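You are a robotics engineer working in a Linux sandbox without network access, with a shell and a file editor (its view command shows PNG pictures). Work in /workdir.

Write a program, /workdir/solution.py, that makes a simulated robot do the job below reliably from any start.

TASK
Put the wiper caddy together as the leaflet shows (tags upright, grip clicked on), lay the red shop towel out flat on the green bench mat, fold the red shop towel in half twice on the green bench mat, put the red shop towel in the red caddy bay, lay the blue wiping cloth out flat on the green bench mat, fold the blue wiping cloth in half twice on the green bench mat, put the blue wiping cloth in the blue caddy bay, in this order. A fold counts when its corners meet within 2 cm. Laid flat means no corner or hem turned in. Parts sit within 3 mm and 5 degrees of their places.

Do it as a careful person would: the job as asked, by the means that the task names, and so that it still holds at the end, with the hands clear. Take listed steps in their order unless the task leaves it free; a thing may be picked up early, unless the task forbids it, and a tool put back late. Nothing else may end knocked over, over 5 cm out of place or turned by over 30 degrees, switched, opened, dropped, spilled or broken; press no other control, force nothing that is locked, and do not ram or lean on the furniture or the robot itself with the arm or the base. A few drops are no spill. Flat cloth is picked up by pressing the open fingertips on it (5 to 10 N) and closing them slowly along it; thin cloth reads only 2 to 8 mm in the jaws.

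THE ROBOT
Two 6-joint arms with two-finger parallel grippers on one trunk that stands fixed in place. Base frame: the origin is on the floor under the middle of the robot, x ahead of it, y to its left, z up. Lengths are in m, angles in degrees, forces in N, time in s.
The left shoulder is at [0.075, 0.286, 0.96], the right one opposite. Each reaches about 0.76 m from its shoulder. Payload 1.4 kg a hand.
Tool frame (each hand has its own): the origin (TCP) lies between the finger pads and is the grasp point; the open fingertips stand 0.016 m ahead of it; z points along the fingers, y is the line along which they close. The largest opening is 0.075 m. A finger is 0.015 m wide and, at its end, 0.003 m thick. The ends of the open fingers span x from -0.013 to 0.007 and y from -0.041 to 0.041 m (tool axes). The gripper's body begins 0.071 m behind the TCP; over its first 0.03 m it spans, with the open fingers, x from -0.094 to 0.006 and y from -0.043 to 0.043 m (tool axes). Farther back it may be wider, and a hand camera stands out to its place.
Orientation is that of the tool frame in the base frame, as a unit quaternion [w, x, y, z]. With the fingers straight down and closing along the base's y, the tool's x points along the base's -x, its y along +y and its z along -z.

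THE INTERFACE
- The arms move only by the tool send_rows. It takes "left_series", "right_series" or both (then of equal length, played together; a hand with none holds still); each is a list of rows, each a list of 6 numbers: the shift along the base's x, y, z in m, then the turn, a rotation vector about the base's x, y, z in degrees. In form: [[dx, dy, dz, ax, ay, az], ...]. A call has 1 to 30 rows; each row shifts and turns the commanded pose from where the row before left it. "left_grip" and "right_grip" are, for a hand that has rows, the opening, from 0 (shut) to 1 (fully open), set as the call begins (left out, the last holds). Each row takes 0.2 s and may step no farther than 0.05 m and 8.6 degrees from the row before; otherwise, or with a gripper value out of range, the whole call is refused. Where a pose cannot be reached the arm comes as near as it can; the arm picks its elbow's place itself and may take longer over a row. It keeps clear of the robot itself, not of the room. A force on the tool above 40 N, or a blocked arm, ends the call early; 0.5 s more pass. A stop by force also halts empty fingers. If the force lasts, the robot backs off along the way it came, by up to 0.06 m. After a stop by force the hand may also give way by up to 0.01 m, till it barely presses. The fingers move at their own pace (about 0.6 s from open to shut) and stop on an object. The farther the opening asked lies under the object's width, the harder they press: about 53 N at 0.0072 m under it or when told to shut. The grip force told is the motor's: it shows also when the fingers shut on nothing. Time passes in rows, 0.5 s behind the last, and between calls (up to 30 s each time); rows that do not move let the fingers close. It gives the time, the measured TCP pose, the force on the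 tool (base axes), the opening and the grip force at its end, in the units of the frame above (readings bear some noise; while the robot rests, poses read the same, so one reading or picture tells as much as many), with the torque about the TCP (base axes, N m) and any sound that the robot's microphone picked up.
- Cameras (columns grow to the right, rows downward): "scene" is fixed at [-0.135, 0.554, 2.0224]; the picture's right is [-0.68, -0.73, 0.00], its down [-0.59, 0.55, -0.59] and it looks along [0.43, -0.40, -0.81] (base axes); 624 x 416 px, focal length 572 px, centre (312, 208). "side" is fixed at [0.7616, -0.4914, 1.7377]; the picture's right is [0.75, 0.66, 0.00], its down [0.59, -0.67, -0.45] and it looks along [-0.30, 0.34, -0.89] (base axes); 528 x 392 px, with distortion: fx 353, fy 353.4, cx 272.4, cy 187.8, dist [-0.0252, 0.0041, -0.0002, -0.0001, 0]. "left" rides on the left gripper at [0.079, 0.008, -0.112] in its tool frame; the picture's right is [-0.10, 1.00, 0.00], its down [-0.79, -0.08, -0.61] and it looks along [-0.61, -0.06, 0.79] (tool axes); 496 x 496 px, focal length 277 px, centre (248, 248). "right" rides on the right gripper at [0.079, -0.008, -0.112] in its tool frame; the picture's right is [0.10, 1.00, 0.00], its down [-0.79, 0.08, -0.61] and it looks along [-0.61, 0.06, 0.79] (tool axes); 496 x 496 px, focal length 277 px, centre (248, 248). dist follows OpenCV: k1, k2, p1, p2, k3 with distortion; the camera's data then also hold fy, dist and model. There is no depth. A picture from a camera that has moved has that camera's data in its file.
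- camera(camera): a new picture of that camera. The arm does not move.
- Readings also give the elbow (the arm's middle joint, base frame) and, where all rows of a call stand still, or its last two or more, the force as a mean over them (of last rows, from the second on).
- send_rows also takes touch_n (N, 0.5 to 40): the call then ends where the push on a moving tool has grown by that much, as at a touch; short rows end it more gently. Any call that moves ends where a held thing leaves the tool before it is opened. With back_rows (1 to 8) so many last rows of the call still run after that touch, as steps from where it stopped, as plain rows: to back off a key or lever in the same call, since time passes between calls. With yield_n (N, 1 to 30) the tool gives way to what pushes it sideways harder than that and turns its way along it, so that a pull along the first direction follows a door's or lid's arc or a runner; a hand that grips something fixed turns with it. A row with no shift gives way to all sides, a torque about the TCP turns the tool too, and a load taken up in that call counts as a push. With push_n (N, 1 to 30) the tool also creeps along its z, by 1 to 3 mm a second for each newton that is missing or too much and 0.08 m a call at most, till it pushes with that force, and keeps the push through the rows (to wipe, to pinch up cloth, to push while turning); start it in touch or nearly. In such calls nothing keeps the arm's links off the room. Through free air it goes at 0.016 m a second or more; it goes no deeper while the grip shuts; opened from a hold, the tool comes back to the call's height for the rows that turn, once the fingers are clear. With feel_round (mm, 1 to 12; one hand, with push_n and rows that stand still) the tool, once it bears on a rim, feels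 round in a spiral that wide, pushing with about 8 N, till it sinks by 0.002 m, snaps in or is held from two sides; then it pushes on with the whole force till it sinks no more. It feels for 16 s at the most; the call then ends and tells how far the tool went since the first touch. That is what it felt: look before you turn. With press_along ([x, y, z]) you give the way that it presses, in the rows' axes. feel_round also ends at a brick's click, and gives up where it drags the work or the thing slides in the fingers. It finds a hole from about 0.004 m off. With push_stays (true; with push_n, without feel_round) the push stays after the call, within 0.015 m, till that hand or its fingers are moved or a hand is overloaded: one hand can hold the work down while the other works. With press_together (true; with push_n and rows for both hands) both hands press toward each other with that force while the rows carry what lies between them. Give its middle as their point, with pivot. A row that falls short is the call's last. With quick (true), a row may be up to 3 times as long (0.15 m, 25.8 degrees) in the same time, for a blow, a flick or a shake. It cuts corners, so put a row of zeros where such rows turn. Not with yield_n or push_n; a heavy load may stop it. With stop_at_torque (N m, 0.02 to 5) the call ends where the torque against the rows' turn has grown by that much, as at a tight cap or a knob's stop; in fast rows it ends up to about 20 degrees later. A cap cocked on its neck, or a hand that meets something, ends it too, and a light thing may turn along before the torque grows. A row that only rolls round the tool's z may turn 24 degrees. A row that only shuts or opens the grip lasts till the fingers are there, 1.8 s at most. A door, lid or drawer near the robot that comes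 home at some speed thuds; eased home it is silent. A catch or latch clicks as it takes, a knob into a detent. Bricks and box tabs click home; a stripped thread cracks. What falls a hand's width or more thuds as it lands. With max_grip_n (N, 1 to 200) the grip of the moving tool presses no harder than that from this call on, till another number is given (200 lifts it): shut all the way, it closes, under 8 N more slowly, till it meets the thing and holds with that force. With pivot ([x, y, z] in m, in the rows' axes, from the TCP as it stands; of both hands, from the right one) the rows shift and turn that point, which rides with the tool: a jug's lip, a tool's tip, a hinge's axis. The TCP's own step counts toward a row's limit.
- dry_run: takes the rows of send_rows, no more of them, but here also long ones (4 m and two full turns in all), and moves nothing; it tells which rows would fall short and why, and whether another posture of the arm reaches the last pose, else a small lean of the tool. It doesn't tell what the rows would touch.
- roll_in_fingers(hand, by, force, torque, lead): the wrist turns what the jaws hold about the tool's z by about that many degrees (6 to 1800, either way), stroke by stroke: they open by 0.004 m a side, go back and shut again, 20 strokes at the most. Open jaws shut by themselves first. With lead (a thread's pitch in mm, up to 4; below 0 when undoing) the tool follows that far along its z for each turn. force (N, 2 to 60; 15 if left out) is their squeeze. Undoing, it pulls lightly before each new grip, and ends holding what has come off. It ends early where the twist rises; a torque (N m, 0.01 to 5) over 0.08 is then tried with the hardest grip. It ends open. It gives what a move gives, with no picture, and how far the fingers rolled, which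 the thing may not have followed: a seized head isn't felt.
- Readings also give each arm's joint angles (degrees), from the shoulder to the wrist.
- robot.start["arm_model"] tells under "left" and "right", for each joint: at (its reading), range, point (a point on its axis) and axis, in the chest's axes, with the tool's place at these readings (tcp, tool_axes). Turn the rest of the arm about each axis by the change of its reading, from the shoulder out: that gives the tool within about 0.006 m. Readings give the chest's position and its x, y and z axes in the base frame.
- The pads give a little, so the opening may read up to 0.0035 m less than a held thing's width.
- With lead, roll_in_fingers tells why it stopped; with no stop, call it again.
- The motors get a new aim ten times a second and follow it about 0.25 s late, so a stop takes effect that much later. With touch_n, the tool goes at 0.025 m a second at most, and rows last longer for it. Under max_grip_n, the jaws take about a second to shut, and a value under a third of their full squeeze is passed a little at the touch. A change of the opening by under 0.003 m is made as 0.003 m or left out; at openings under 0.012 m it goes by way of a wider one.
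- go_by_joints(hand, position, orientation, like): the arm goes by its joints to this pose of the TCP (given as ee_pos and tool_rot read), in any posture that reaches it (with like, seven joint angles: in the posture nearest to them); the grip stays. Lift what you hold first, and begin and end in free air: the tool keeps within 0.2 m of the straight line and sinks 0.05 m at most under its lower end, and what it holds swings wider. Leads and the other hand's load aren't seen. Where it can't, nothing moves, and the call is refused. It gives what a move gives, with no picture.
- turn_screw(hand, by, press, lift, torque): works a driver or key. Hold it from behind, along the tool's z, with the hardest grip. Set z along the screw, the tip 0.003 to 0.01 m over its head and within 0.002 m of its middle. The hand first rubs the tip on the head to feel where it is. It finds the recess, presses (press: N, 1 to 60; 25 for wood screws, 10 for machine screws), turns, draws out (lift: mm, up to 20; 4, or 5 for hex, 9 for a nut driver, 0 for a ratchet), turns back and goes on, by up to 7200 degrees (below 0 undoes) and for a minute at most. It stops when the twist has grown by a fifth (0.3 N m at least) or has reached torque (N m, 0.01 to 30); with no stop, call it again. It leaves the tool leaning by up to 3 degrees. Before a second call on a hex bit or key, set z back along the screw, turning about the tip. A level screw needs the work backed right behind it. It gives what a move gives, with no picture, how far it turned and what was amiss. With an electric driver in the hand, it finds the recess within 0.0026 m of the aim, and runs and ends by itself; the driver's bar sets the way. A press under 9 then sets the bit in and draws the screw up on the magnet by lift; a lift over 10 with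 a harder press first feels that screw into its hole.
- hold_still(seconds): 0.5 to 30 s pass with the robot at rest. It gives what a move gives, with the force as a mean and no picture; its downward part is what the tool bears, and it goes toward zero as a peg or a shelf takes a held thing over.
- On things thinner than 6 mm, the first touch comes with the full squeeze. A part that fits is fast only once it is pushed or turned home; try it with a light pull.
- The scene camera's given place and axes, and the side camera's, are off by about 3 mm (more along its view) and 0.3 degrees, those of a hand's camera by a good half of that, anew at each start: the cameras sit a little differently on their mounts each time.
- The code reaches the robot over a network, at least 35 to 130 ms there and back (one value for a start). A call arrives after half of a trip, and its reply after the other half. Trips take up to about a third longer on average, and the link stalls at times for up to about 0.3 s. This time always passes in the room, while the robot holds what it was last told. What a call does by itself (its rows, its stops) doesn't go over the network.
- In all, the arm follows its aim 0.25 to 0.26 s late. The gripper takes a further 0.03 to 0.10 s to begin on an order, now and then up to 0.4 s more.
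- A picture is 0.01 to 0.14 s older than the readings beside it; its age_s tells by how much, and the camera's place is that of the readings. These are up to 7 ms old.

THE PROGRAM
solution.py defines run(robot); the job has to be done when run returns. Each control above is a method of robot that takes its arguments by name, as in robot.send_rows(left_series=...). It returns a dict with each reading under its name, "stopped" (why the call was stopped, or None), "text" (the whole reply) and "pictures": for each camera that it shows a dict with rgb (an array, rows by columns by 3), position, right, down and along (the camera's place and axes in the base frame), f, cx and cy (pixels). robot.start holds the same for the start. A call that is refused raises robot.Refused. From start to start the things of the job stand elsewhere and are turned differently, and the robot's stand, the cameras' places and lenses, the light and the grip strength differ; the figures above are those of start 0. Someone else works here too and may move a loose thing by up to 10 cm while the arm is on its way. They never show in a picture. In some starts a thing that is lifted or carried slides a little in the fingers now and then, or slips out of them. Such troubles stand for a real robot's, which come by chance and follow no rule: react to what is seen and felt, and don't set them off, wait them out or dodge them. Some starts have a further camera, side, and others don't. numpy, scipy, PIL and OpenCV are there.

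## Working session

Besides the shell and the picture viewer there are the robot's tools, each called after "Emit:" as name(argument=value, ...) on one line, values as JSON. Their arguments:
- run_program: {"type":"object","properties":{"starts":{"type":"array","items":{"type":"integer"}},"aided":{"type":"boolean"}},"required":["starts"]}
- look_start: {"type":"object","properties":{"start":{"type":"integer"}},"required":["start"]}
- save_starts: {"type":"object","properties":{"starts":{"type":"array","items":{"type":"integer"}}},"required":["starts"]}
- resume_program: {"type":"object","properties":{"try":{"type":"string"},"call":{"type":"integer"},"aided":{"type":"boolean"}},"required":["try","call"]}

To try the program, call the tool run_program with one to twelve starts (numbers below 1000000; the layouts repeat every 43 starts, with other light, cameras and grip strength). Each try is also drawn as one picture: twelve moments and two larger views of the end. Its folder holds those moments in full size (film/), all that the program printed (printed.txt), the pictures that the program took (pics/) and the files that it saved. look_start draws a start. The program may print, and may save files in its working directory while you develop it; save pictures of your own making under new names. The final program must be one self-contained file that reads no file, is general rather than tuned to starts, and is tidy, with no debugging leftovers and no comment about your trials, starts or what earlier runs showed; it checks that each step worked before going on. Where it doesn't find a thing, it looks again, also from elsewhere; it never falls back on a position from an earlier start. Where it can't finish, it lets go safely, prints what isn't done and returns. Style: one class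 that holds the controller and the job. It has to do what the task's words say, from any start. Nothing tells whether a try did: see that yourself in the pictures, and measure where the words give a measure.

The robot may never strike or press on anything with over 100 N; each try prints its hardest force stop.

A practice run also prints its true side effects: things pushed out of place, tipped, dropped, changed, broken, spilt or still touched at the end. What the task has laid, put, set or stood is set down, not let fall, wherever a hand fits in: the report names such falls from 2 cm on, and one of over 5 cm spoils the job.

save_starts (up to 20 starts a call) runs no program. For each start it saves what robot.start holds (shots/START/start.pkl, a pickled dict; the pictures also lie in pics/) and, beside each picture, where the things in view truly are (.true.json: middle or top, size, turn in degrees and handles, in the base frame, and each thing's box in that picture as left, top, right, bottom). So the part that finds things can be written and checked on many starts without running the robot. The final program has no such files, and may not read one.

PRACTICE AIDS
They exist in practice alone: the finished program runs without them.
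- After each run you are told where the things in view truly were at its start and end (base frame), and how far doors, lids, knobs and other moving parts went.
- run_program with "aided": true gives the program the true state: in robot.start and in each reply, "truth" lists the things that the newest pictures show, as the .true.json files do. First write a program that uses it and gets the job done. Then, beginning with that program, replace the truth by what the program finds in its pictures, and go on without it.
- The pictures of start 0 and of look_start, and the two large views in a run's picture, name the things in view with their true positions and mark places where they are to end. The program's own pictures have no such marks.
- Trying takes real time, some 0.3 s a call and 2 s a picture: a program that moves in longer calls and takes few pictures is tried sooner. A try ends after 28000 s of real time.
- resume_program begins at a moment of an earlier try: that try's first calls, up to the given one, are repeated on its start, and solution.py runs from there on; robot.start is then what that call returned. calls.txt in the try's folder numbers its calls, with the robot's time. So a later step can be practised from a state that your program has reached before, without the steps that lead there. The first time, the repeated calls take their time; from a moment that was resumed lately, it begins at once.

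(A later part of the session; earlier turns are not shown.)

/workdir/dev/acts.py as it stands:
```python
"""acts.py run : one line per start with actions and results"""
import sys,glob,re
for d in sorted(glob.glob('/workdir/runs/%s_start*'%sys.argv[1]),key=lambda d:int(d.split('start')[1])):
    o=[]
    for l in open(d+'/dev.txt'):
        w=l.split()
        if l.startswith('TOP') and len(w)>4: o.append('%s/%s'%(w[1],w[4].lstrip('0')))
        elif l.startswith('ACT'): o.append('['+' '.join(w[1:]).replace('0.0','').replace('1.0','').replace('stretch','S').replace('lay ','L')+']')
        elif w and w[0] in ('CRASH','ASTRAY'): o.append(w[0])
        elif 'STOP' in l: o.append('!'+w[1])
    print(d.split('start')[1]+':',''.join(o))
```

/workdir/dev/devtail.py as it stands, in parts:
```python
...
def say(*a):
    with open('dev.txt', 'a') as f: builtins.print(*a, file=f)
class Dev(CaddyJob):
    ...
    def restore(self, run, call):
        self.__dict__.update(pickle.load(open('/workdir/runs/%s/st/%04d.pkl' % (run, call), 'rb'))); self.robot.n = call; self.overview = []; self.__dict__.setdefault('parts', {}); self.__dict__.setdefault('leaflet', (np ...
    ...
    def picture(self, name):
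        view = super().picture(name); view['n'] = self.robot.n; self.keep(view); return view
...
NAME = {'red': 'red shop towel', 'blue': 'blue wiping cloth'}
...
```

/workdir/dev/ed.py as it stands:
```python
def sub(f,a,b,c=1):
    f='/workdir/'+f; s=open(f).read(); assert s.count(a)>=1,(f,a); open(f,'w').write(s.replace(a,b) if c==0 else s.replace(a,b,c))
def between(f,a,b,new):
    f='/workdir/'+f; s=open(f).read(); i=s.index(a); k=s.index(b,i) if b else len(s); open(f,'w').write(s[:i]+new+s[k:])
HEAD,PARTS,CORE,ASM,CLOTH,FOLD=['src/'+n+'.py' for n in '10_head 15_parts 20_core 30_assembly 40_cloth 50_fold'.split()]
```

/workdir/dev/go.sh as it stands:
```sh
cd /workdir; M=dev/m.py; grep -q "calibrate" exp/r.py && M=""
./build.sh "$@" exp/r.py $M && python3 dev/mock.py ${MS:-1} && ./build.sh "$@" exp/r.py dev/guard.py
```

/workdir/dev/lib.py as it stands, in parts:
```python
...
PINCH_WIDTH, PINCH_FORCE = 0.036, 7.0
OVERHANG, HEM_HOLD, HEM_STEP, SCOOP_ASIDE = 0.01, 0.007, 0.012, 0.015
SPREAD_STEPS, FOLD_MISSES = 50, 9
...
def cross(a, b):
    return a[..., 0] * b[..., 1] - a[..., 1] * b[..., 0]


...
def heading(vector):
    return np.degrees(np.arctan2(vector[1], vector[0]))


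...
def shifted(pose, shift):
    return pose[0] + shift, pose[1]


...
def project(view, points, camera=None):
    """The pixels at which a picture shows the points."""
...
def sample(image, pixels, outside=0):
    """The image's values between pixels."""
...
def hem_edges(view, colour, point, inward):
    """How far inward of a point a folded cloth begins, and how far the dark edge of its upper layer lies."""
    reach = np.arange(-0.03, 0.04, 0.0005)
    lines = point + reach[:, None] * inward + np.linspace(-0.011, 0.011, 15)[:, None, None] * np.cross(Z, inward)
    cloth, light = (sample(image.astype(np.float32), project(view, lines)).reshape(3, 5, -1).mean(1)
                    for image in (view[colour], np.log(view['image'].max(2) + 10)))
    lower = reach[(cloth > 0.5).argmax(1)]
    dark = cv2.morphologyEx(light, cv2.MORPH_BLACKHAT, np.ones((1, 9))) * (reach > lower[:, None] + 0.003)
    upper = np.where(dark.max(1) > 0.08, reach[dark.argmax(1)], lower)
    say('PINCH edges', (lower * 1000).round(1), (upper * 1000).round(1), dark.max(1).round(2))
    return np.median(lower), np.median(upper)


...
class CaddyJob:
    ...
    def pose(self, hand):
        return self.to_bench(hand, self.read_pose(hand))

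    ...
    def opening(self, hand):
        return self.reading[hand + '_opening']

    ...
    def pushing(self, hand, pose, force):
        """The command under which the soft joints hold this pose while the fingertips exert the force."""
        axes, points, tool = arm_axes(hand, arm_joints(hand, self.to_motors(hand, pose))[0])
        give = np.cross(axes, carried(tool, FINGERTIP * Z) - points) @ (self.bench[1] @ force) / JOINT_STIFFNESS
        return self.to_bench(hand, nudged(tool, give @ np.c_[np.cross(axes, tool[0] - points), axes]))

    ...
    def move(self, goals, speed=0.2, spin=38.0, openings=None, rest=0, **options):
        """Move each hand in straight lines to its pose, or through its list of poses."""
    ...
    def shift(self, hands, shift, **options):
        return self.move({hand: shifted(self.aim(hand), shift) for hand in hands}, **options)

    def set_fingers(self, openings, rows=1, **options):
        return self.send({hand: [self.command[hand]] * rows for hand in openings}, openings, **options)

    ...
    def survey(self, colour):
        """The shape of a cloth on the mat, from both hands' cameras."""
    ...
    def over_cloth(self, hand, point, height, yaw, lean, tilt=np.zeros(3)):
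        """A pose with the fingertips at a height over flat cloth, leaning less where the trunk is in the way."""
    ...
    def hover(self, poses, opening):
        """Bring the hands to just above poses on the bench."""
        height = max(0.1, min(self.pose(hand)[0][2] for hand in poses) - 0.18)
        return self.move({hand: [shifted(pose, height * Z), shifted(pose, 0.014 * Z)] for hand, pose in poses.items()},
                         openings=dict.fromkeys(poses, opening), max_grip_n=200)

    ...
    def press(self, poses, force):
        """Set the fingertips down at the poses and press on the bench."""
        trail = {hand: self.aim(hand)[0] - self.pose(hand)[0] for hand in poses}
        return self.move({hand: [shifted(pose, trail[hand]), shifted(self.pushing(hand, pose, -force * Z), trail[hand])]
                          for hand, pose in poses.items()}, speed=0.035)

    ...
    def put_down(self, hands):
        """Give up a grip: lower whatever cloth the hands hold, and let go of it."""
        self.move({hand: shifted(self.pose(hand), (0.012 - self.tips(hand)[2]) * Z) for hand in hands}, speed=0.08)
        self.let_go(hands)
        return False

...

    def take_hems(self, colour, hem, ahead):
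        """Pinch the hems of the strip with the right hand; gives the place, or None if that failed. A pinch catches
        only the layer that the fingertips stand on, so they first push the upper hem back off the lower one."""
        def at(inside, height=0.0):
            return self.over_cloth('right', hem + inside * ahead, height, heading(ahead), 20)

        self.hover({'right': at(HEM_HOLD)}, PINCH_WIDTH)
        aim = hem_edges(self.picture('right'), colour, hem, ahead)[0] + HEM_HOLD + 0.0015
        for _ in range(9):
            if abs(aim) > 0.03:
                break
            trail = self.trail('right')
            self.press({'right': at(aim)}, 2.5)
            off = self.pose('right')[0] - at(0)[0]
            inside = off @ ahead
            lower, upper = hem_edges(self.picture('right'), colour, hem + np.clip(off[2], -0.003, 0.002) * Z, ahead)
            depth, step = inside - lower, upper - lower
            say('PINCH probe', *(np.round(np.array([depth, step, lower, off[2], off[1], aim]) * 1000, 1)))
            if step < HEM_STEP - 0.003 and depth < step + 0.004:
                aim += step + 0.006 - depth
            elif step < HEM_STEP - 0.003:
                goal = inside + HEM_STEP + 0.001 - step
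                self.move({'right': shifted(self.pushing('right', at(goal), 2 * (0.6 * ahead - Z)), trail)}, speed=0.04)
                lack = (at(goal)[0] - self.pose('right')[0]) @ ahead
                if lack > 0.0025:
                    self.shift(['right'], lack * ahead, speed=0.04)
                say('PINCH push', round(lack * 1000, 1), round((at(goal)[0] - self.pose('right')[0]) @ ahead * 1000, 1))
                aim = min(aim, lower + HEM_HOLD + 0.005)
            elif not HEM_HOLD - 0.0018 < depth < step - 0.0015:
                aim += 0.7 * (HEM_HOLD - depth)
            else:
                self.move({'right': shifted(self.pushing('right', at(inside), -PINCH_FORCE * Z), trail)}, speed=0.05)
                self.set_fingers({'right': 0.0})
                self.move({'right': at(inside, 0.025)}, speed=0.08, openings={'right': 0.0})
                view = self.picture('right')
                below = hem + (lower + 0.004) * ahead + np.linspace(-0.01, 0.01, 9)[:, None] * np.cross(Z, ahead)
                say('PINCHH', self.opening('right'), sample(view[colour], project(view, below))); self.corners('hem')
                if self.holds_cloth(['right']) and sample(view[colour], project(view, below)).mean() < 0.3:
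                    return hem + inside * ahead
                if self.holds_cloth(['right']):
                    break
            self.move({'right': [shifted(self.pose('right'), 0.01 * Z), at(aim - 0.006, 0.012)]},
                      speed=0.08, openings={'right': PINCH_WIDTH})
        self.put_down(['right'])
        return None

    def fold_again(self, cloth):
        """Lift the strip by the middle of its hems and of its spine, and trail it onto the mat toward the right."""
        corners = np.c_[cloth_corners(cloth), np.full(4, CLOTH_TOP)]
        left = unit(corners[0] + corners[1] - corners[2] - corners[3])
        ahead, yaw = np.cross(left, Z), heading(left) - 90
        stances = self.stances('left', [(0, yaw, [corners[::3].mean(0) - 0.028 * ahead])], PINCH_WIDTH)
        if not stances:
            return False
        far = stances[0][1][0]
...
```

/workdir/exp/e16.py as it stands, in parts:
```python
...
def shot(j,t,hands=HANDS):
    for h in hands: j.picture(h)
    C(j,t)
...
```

View /workdir/v/a.png

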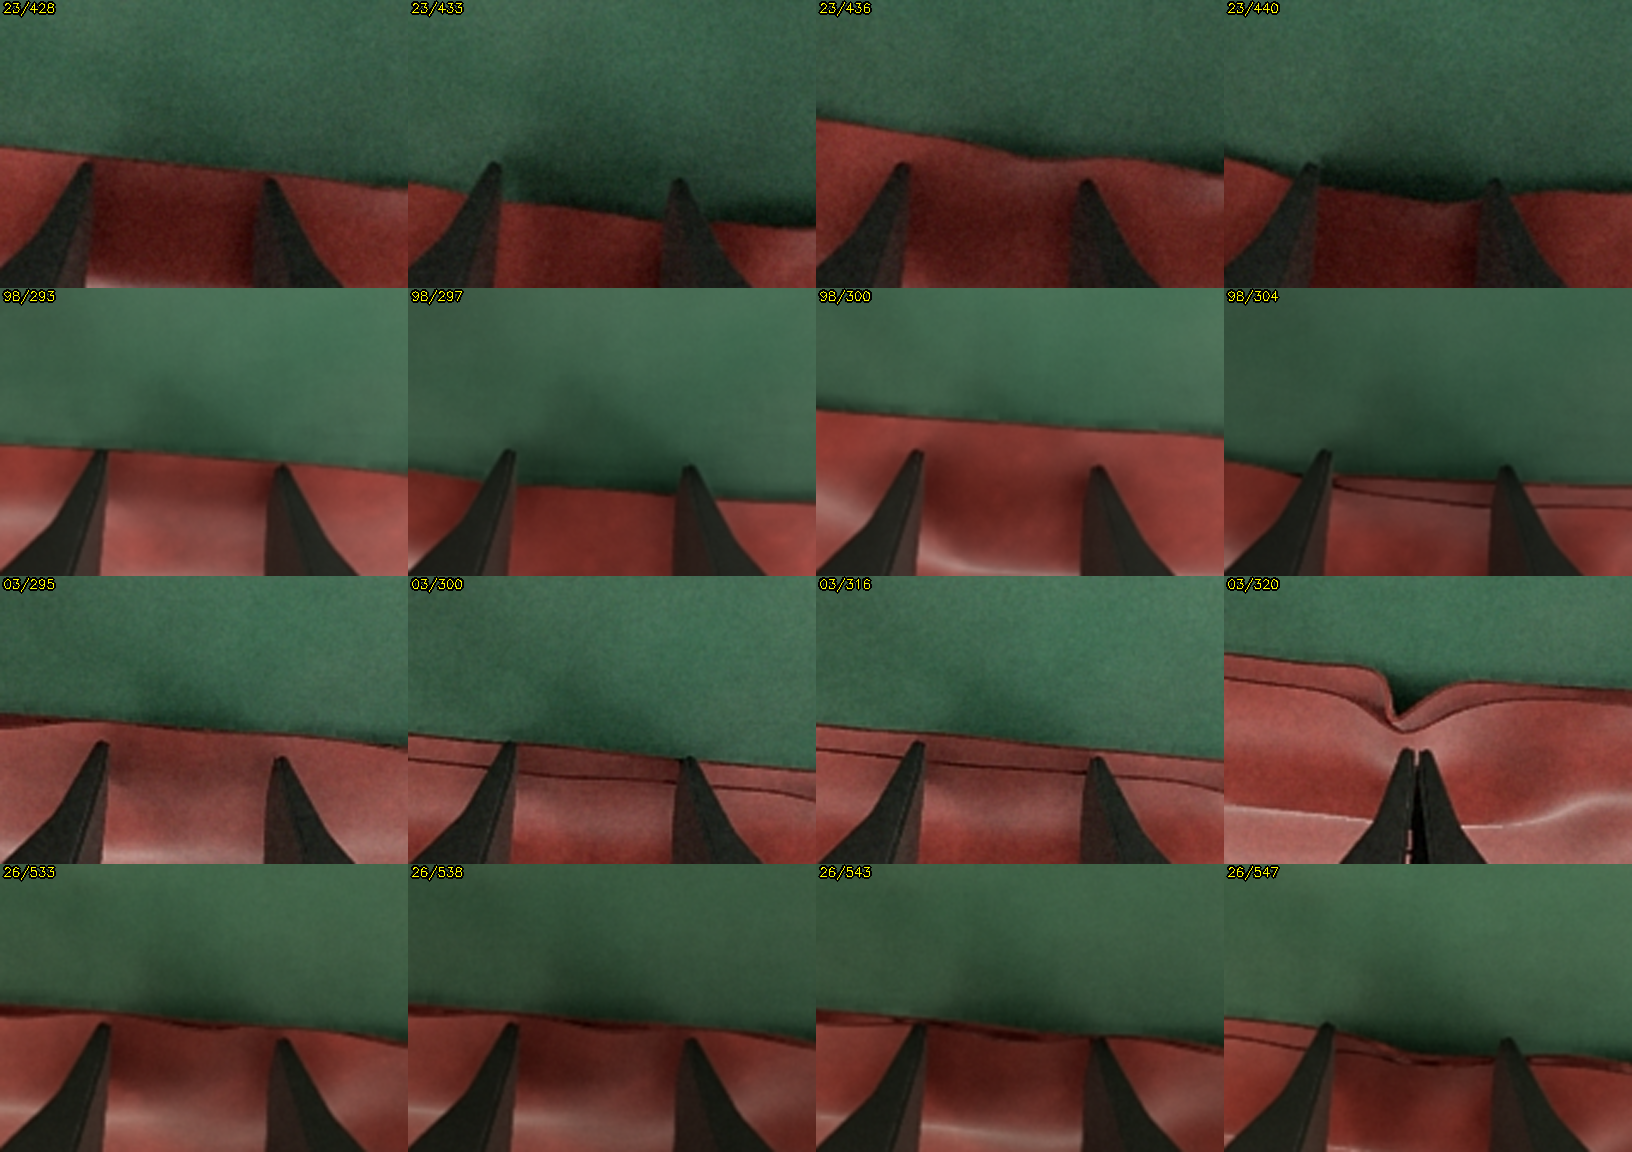

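```bash
cd /workdir; grep -l max_grip_n exp/*.py; grep -h -o "max_grip_n=[a-zA-Z0-9_.]*" runs/0[0-4]*/solution.py exp/*.py | sort | uniq -c; for r in 009 010 011 013 014 020 021 023 024 025 026 027 028 029 030 031 032 033 034 035 036 037 038 039 040 041; do f=$(ls -d runs/${r}_start*)/solution.py; echo "$r: $(awk '/^def run\(robot\)/{p=1} p' $f | grep -o 'j\.[a-z_]*(' | sort -u | tr -d '\n(' | sed 's/j\./ /g')"; done | cut -c1-170; cat exp/batch046.py; python3 dev/acts.py 046 | cut -c1-330
```

```text
exp/e17.py
exp/e5.py
exp/e7.py
exp/e9.py
      3 max_grip_n=20
    475 max_grip_n=200
      9 max_grip_n=45
     90 max_grip_n=self.squeeze
009:  mark move_on opening restore set_fingers shift tips
010:  mark move_on opening restore set_fingers shift tips
011:  park restore
013:  note picture restore
014:  let_go mark move park_pose picture restore true view_pose
020:  aim assemble bearing calibrate fly mark move park_pose pose press pushing report restore tips_pose touch_height trunk_gap
021:  mark restore
023:  mark restore
024:  mark restore
025:  mark restore
026:  move restore view_pose
027:  mark restore
028:  mark restore
029:  mark restore
030:  mark restore
031:  mark restore
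032:  let_go mark restore
033:  let_go mark restore
034:  let_go mark restore
035:  restore stow
036:  restore
037:  restore
038:  fold_again restore seat_of stow survey
039:  fold_again restore seat_of stow survey
040:  fold_again restore seat_of stow survey
041:  assemble calibrate draw_out fly fold_again fold_once lay_out mark park_pose plan_lay report stow survey whole_cloth
class Late(Exception): pass
def run(robot):
    j=Dev(robot); j.calibrate(); j.mark('cal'); mock='mock' in os.getcwd()
    s=int(os.getcwd().split('start')[-1]); j.random=np.random.default_rng(s)
    j.taut=(0.0,0.006)[s//2%2]; j.slack=0.015; say('VAR',j.taut)
    survey=j.survey
    def timed(c):
        r=survey(c)
        if j.reading['time']>620 and not j.pics and not lies_flat(r): raise Late
        return r
    Dev.survey=lambda self,c: timed(c)
    try:
        for col in ('red','blue')[::1-2*(s%2)]:
            j.nm=NAME[col]; say('ACT',col); j.put_away(col)
    except (Late,RuntimeError) as e:
        say('END',repr(e))
        if mock:
            cloth=survey(col); j.stretch(cloth,1); j.stretch(cloth,-1); j.fold_once(cloth); j.fold_again(cloth); j.stow(cloth); j.lies_in_bay(col); Dev.survey=lambda self,c: survey(c); j.fetch_back(col)
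86: [red]30/.2642/.32[L1 45]60/.33[L-1 3]77/.56[L1 45]101/.7[L-1 3]115/.83[S 1 2]122/.95[S -1 4]130/.93[L1 3]145/.84[S -1 4]155/1.0[fold1]167/.49[fold2]202/.44[L1 45]217/.42[L-1 45]231/.45[L1 45]250/.44[L-1 3]265/.53[L1 3]281/.81[S -1 4]291/.99[fold1]!pinch303/.86[L-1 45]316/.77[S 1 2]325/.84[S -1 4]335/.97[L1 3]350/.82
87: [blue]ASTRAY32/.2244/.37[L1 45]61/.74[L-1 3]73/.8[L1 45]87/.75[S -1 2]97/.96[L-1 3]110/.84[S 1 4]ASTRAY120/.97[S -1 4]128/.98[L-1 3]141/.85[S 1 2]148/.99[S -1 2]155/.99[fold1]!follow167/.5[fold2]197/.25[stow][red]221/.24233/.28[L1 3]ASTRAY253/.54[L-1 45]266/.84[S 1 4]ASTRAYASTRAY279/1.0[S -1 2]!survey289/1.0[L1 45]304/.78[S 
88: [red]28/.2542/.32[L-1 3]59/.53[L1 3]74/.78[L1 3]88/.74[S -1 4]98/.92[L-1 45]115/.79[S 1 4]124/.91[S -1 2]134/.95[L1 3]149/.76[L-1 45]163/.79[S 1 2]173/.88[S -1 2]183/.99[L1 45]198/.75[S -1 4]208/.92[S 1 2]217/.96[fold1]229/.53[fold2]259/.27[stow][blue]285/.24297/.27[L-1 3]311/.42[L1 45]326/.61[L-1 3]339/.74[S 1 4]347/.86[S -
89: [blue]30/.2342/.26[L-1 3]55/.29[L-1 3]68/.46[L1 3]83/.69[L-1 45]95/.72[L1 45]111/.68[L-1 3]125/.75[L1 45]141/.66[L-1 3]155/.78[L1 45]171/.68[L-1 3]185/.74[L1 3]201/.73[L-1 3]216/.9[S 1 2]226/.98[S -1 4]236/.94[L1 3]251/.84[S -1 2]261/.95[S 1 4]270/.95[L-1 45]284/.78[S 1 2]293/.9[S -1 2]302/.9[L1 3]317/.84[S -1 4]327/1.0[fold
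94: [red]30/.2842/.28[L-1 3]57/.4[L1 45]72/.79[L-1 3]85/.85[S 1 2]94/.98[S -1 4]104/1.0[fold1]116/.51[fold2]153/.49[L1 45]168/.52[L-1 45]182/.45[L1 3]201/.54[L-1 3]213/.73[S 1 2]222/.97[S -1 4]232/1.0[fold1]244/.5[fold2]274/.26[stow][blue]300/.25312/.29[L1 45]327/.39[L-1 45]344/.44[L1 45]367/.32
102: [red]28/.2540/.25[L1 3]58/.53[L1 3]74/.54[L-1 45]89/.68[S 1 4]99/.85[L1 45]115/.77[S -1 4]125/.99[fold1]137/.51[fold2]172/.46[L1 45]187/.49[L-1 45]201/.36[L1 45]215/.43[L1 3]229/.46[L-1 3]242/.59[L1 45]256/.41[L-1 45]268/.66[L1 3]285/.8[S -1 4]295/1.0[S 1 4]304/.99[fold1]316/.5[fold2]353/.49[L1 3]368/.5
103: [blue]30/.2742/.36[L-1 3]55/.41[L1 3]71/.85[S -1 4]81/.95[L-1 45]98/.79[S 1 2]106/.91[S -1 2]114/.93[L1 3]129/.84[S -1 4]139/1.0[fold1]151/.51[fold2]181/.27[stow][red]205/.27217/.27[L-1 3]230/.49[L1 3]245/.5[L-1 3]257/.58[L-1 3]!pinch282/.27[L-1 3]!follow299/.29[L1 45]315/.66[L-1 3]327/.68[L1 45]341/.67[L-1 3]353/.68
104: [red]28/.2640/.2[L-1 3]55/.36[L1 3]70/.44[L1 3]86/.49[L-1 3]102/.57[L1 45]117/.55[L-1 45]130/.66[L1 3]147/.72[L1 3]162/.82[S -1 4]172/.96[S 1 4]182/.98[L-1 45]195/.82[S 1 4]204/.98[fold1]216/.51[fold2]250/.48[L1 3]265/.49[L-1 3]278/.55[L1 45]294/.6[L-1 3]306/.78[S 1 4]315/.97[S -1 4]325/.98
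105: [blue]ASTRAY32/.25ASTRAY48/.35[L-1 45]66/.34[L-1 45]78/.52[L1 45]92/.58[L-1 45]107/.81[S 1 2]ASTRAY119/.99[S -1 2]ASTRAY131/1.0[L1 45]!lay_out146/.8[S -1 4]154/.93[S 1 4]163/.95[L-1 3]!lay_out176/.86[S 1 4]184/.94[S -1 4]191/.96[L1 45]!lay_out206/.77[S -1 2]214/.79[S 1 2]223/.91[L-1 3]236/.85[S 1 2]245/.94[S -1 2]255/.95[L1
107: [blue]30/.1942/.27[L1 45]55/.35[L-1 3]68/.35[L1 3]83/.59[L-1 3]103/.64[L1 45]!lay_out118/.75[L-1 45]131/.8[S 1 2]138/.98[fold1]150/.5[fold2]179/.26[stow][red]205/.29217/.33[L1 45]232/.47[L-1 45]247/.45[L-1 3]260/.51[L1 3]274/.82[L-1 45]292/.8[S 1 4]299/.94[S -1 2]306/.97[L1 3]!lay_out319/.8[S -1 2]327/.94[S 1 4]334/.94[L-1 
111: [blue]ASTRAY32/.2344/.31[L-1 3]61/.46[L1 3]75/.65[L-1 45]89/.7[L1 3]105/.72[S -1 2]113/.86[S 1 4]120/.95[L-1 45]133/.8[S 1 4]142/.98[fold1]154/.5[fold2]193/.48[L1 45]207/.4[L1 3]221/.44[L-1 45]236/.44[L1 45]255/.73[S -1 4]262/.93[S 1 2]269/.96[L-1 45]282/.82[S 1 2]291/.99[S -1 4]298/.95[L1 3]313/.82[S -1 4]321/.98[S 1 2]329
114: [red]32/.3344/.21[L1 3]59/.49[L-1 45]71/.48[L1 3]90/.69[L-1 3]102/.7[L1 3]116/.75[L-1 3]129/.8[L1 3]142/.83[S -1 4]150/.98[S 1 2]160/.99[fold1]172/.51[fold2]207/.47[L1 3]ASTRAY224/.52[L-1 3]237/.85[S 1 2]244/.87[S -1 2]252/.9[L1 3]ASTRAY273/.71[S -1 4]281/.85[S 1 2]289/.87[L-1 45]306/.79[S 1 4]313/.99[fold1]329/.5[fold2]364
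```

```bash
cd /workdir; cat dev/ed.py; cat > /tmp/e.py <<'E'
from ed import *
between(FOLD,'    def take_hems(','    def fold_again(','''    def take_hems(self, colour, hem, ahead):
        """Pinch both hems of the strip with the right hand; gives the place, or None if that failed. Fingertips move
        only the layer that they stand on. So they push the upper hem back, raise a ridge in the lower one,
        draw the upper hem over that ridge again, and pinch the two together."""
        def at(inside, height=0.0):
            return self.over_cloth('right', hem + inside * ahead, height, heading(ahead), self.hemlean)

        def place():
            return (self.pose('right')[0] - at(0)[0]) @ np.c_[ahead, Z]

        def touch(inside, width):
            self.move({'right': [at(place()[0], 0.02), at(inside - 0.006, 0.02), at(inside, 0.012)]}, speed=0.1, openings={'right': width})
            trail = self.trail('right')
            self.press({'right': at(inside)}, 2.5)
            return trail

        def slide(goal, trail):
            way = np.sign(goal - place()[0])
            self.move({'right': shifted(self.pushing('right', at(goal), 2 * (0.6 * way * ahead - Z)), trail)}, speed=0.05)
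            for _ in range(2):
                if (goal - place()[0]) * way > 0.003:
                    self.shift(['right'], (goal - place()[0]) * ahead, speed=0.05)
            say('PINCH push', round((goal - place()[0]) * 1000, 1))

        def nip(trail, height):
            inside = place()[0]
            self.move({'right': shifted(self.pushing('right', at(inside), -PINCH_FORCE * Z), trail)}, speed=0.05)
            self.set_fingers({'right': 0.0})
            self.move({'right': at(inside, height)}, speed=0.08, openings={'right': 0.0})
            return inside

        self.hover({'right': at(HEM_HOLD)}, self.w1)
        lower, upper = hem_edges(self.picture('right'), colour, hem, ahead)
        overshoot = 0.0
        for _ in range(9):
            aim = (lower + HEM_HOLD if upper - lower > HEM_STEP else upper + 0.016) - overshoot
            trail = touch(aim, self.w1)
            inside, rise = place()
            overshoot = (overshoot + inside - aim) / 2
            lower, upper = hem_edges(self.picture('right'), colour, hem + np.clip(rise, -0.003, 0.002) * Z, ahead)
            say('PINCH probe', *(np.round(np.array([inside - lower, upper - lower, lower, rise, overshoot, aim]) * 1000, 1)))
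            if lower > 0.025:
                break
            if upper - lower <= HEM_STEP and inside > upper + 0.008:
                slide(inside + HEM_STEP + 0.009 - (upper - lower), trail)
            elif lower + 0.005 < inside < upper - 0.002:
                inside = nip(trail, 0.008)
                say('PINCH inner', self.opening('right'))
                if self.opening('right') < FOUR_LAYERS:
                    self.set_fingers({'right': self.w2}); self.shot('open', ['right'])
                    trail = touch(upper + 0.008, self.w2); self.shot('on', ['right'])
                    slide(lower + self.back, trail); self.shot('back', ['right'])
                    inside = nip(trail, 0.008)
                self.move({'right': at(inside, 0.025)}, speed=0.08)
                view = self.picture('right')
                below = hem + (lower + 0.004) * ahead + np.linspace(-0.01, 0.01, 9)[:, None] * np.cross(Z, ahead)
                say('PINCHH', self.opening('right'), sample(view[colour], project(view, below))); self.corners('hem')
                if self.opening('right') >= FOUR_LAYERS and sample(view[colour], project(view, below)).mean() < 0.3:
                    return hem + inside * ahead
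                break
        self.put_down(['right'])
        return None

''')
sub(HEAD,'OVERHANG, HEM_HOLD, HEM_STEP, SCOOP_ASIDE = 0.01, 0.007, 0.012, 0.015','OVERHANG, HEM_HOLD, HEM_STEP, SCOOP_ASIDE, FOUR_LAYERS = 0.01, 0.0075, 0.0105, 0.015, 0.0037')
sub(HEAD,'reach = np.arange(-0.03, 0.04, 0.0005)','reach = np.arange(-0.03, 0.045, 0.0005)')
E
cd dev; PYTHONPATH=.:$PYTHONPATH python3 /tmp/e.py; cd ..; cat >> dev/devtail.py <<'E'
Dev.hemlean = 20; Dev.w1 = 0.042; Dev.w2 = 0.036; Dev.back = 0.01
E
cat > exp/r.py <<'E'
def run(robot):
    j=Dev(robot); j.restore('046_start94',116); j.pics=True; j.nm=NAME['red']; j.back=0.01
    cloth=j.survey('red'); say('ACT fold2'); j.fold_again(cloth); j.survey('red')
E
cat dev/m.py dev/guard.py; time bash dev/go.sh 2>&1 | tail -5
```

```text
def sub(f,a,b,c=1):
    f='/workdir/'+f; s=open(f).read(); assert s.count(a)>=1,(f,a); open(f,'w').write(s.replace(a,b) if c==0 else s.replace(a,b,c))
def between(f,a,b,new):
    f='/workdir/'+f; s=open(f).read(); i=s.index(a); k=s.index(b,i) if b else len(s); open(f,'w').write(s[:i]+new+s[k:])
HEAD,PARTS,CORE,ASM,CLOTH,FOLD=['src/'+n+'.py' for n in '10_head 15_parts 20_core 30_assembly 40_cloth 50_fold'.split()]
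def run(robot):
    j=Dev(robot); j.calibrate(); col='blue'; j.nm=NAME[col]; j.pics=True; j.force=7; j.squeeze=200; j.held=[]; robot.k=3; robot.draw(); body(j,col)

_run = run
def run(robot):
    try: _run(robot)
    except Exception:
        say('CRASH', traceback.format_exc())
        if 'mock' in os.getcwd(): raise
                             ~~~~~^^^
  File "/workdir/solution.py", line 2153, in run
    j=Dev(robot); j.calibrate(); col='blue'; j.nm=NAME[col]; j.pics=True; j.force=7; j.squeeze=200; j.held=[]; robot.k=3; robot.draw(); body(j,col)
                                                                                                                                        ^^^^
NameError: name 'body' is not defined
real	0m6.703s
user	0m6.499s
sys	0m0.250s
```

```bash
cd /workdir; ls src dev exp; wc -l src/*; cat exp/r.py; cat dev/go.sh; cat build.sh
```

```text
dev:
__pycache__
acts.py
base0.py
cal004.pkl
cal004b.pkl
crop.py
devtail.py
dv.py
ed.py
f1.py
f2.py
go.sh
guard.py
hands.py
im.py
kin.py
last.sh
lib.py
logbot.py
m.py
mock.py
p1.py
parts.py
pin.py
pin2.py
rect.py
roll.py
see.sh
see2.sh
sel.py
seq.sh
sim0.py
t1.py
t10.py
t11.py
t12.py
t13.py
t14.py
t15.py
t16.py
t17.py
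t18.py
t19.py
t2.py
t20.py
t21.py
t22.py
t23.py
t24.py
t25.py
t3.py
t30.py
t31.py
t32.py
t33.py
t34.py
t35.py
t36.py
t37.py
t38.py
t39.py
t4.py
t40.py
t41.py
t5.py
t6.py
t7.py
t8.py
t9.py
tips.py
tops.py
vis0.py
zc.py
zz.py

exp:
batch042.py
batch046.py
batch1.py
common.py
drop047.py
drop048.py
e1.py
e10.py
e11.py
e12.py
e13.py
e14.py
e15.py
e16.py
e17.py
e18.py
e19.py
e2.py
e20.py
e3.py
e4.py
e5.py
e6.py
e7.py
e8.py
e9.py
r.py

src:
10_head.py
15_parts.py
20_core.py
30_assembly.py
40_cloth.py
50_fold.py
60_job.py
90_run.py
   544 src/10_head.py
   141 src/15_parts.py
   413 src/20_core.py
   404 src/30_assembly.py
   144 src/40_cloth.py
   404 src/50_fold.py
    26 src/60_job.py
     4 src/90_run.py
  2080 total
def run(robot):
    j=Dev(robot); j.restore('046_start94',116); j.pics=True; j.nm=NAME['red']; j.back=0.01
    cloth=j.survey('red'); say('ACT fold2'); j.fold_again(cloth); j.survey('red')
cd /workdir; M=dev/m.py; grep -q "calibrate" exp/r.py && M=""
./build.sh "$@" exp/r.py $M && python3 dev/mock.py ${MS:-1} && ./build.sh "$@" exp/r.py dev/guard.py
#!/bin/bash
# usage: build.sh [experiment.py]   (no argument: the final program)
cd /workdir
if [ -n "$1" ]; then cat src/[1-8]*.py dev/devtail.py "$@" > solution.py; else cat src/*.py > solution.py; fi
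cat src/[1-8]*.py > dev/lib.py
python3 -m py_compile solution.py
```

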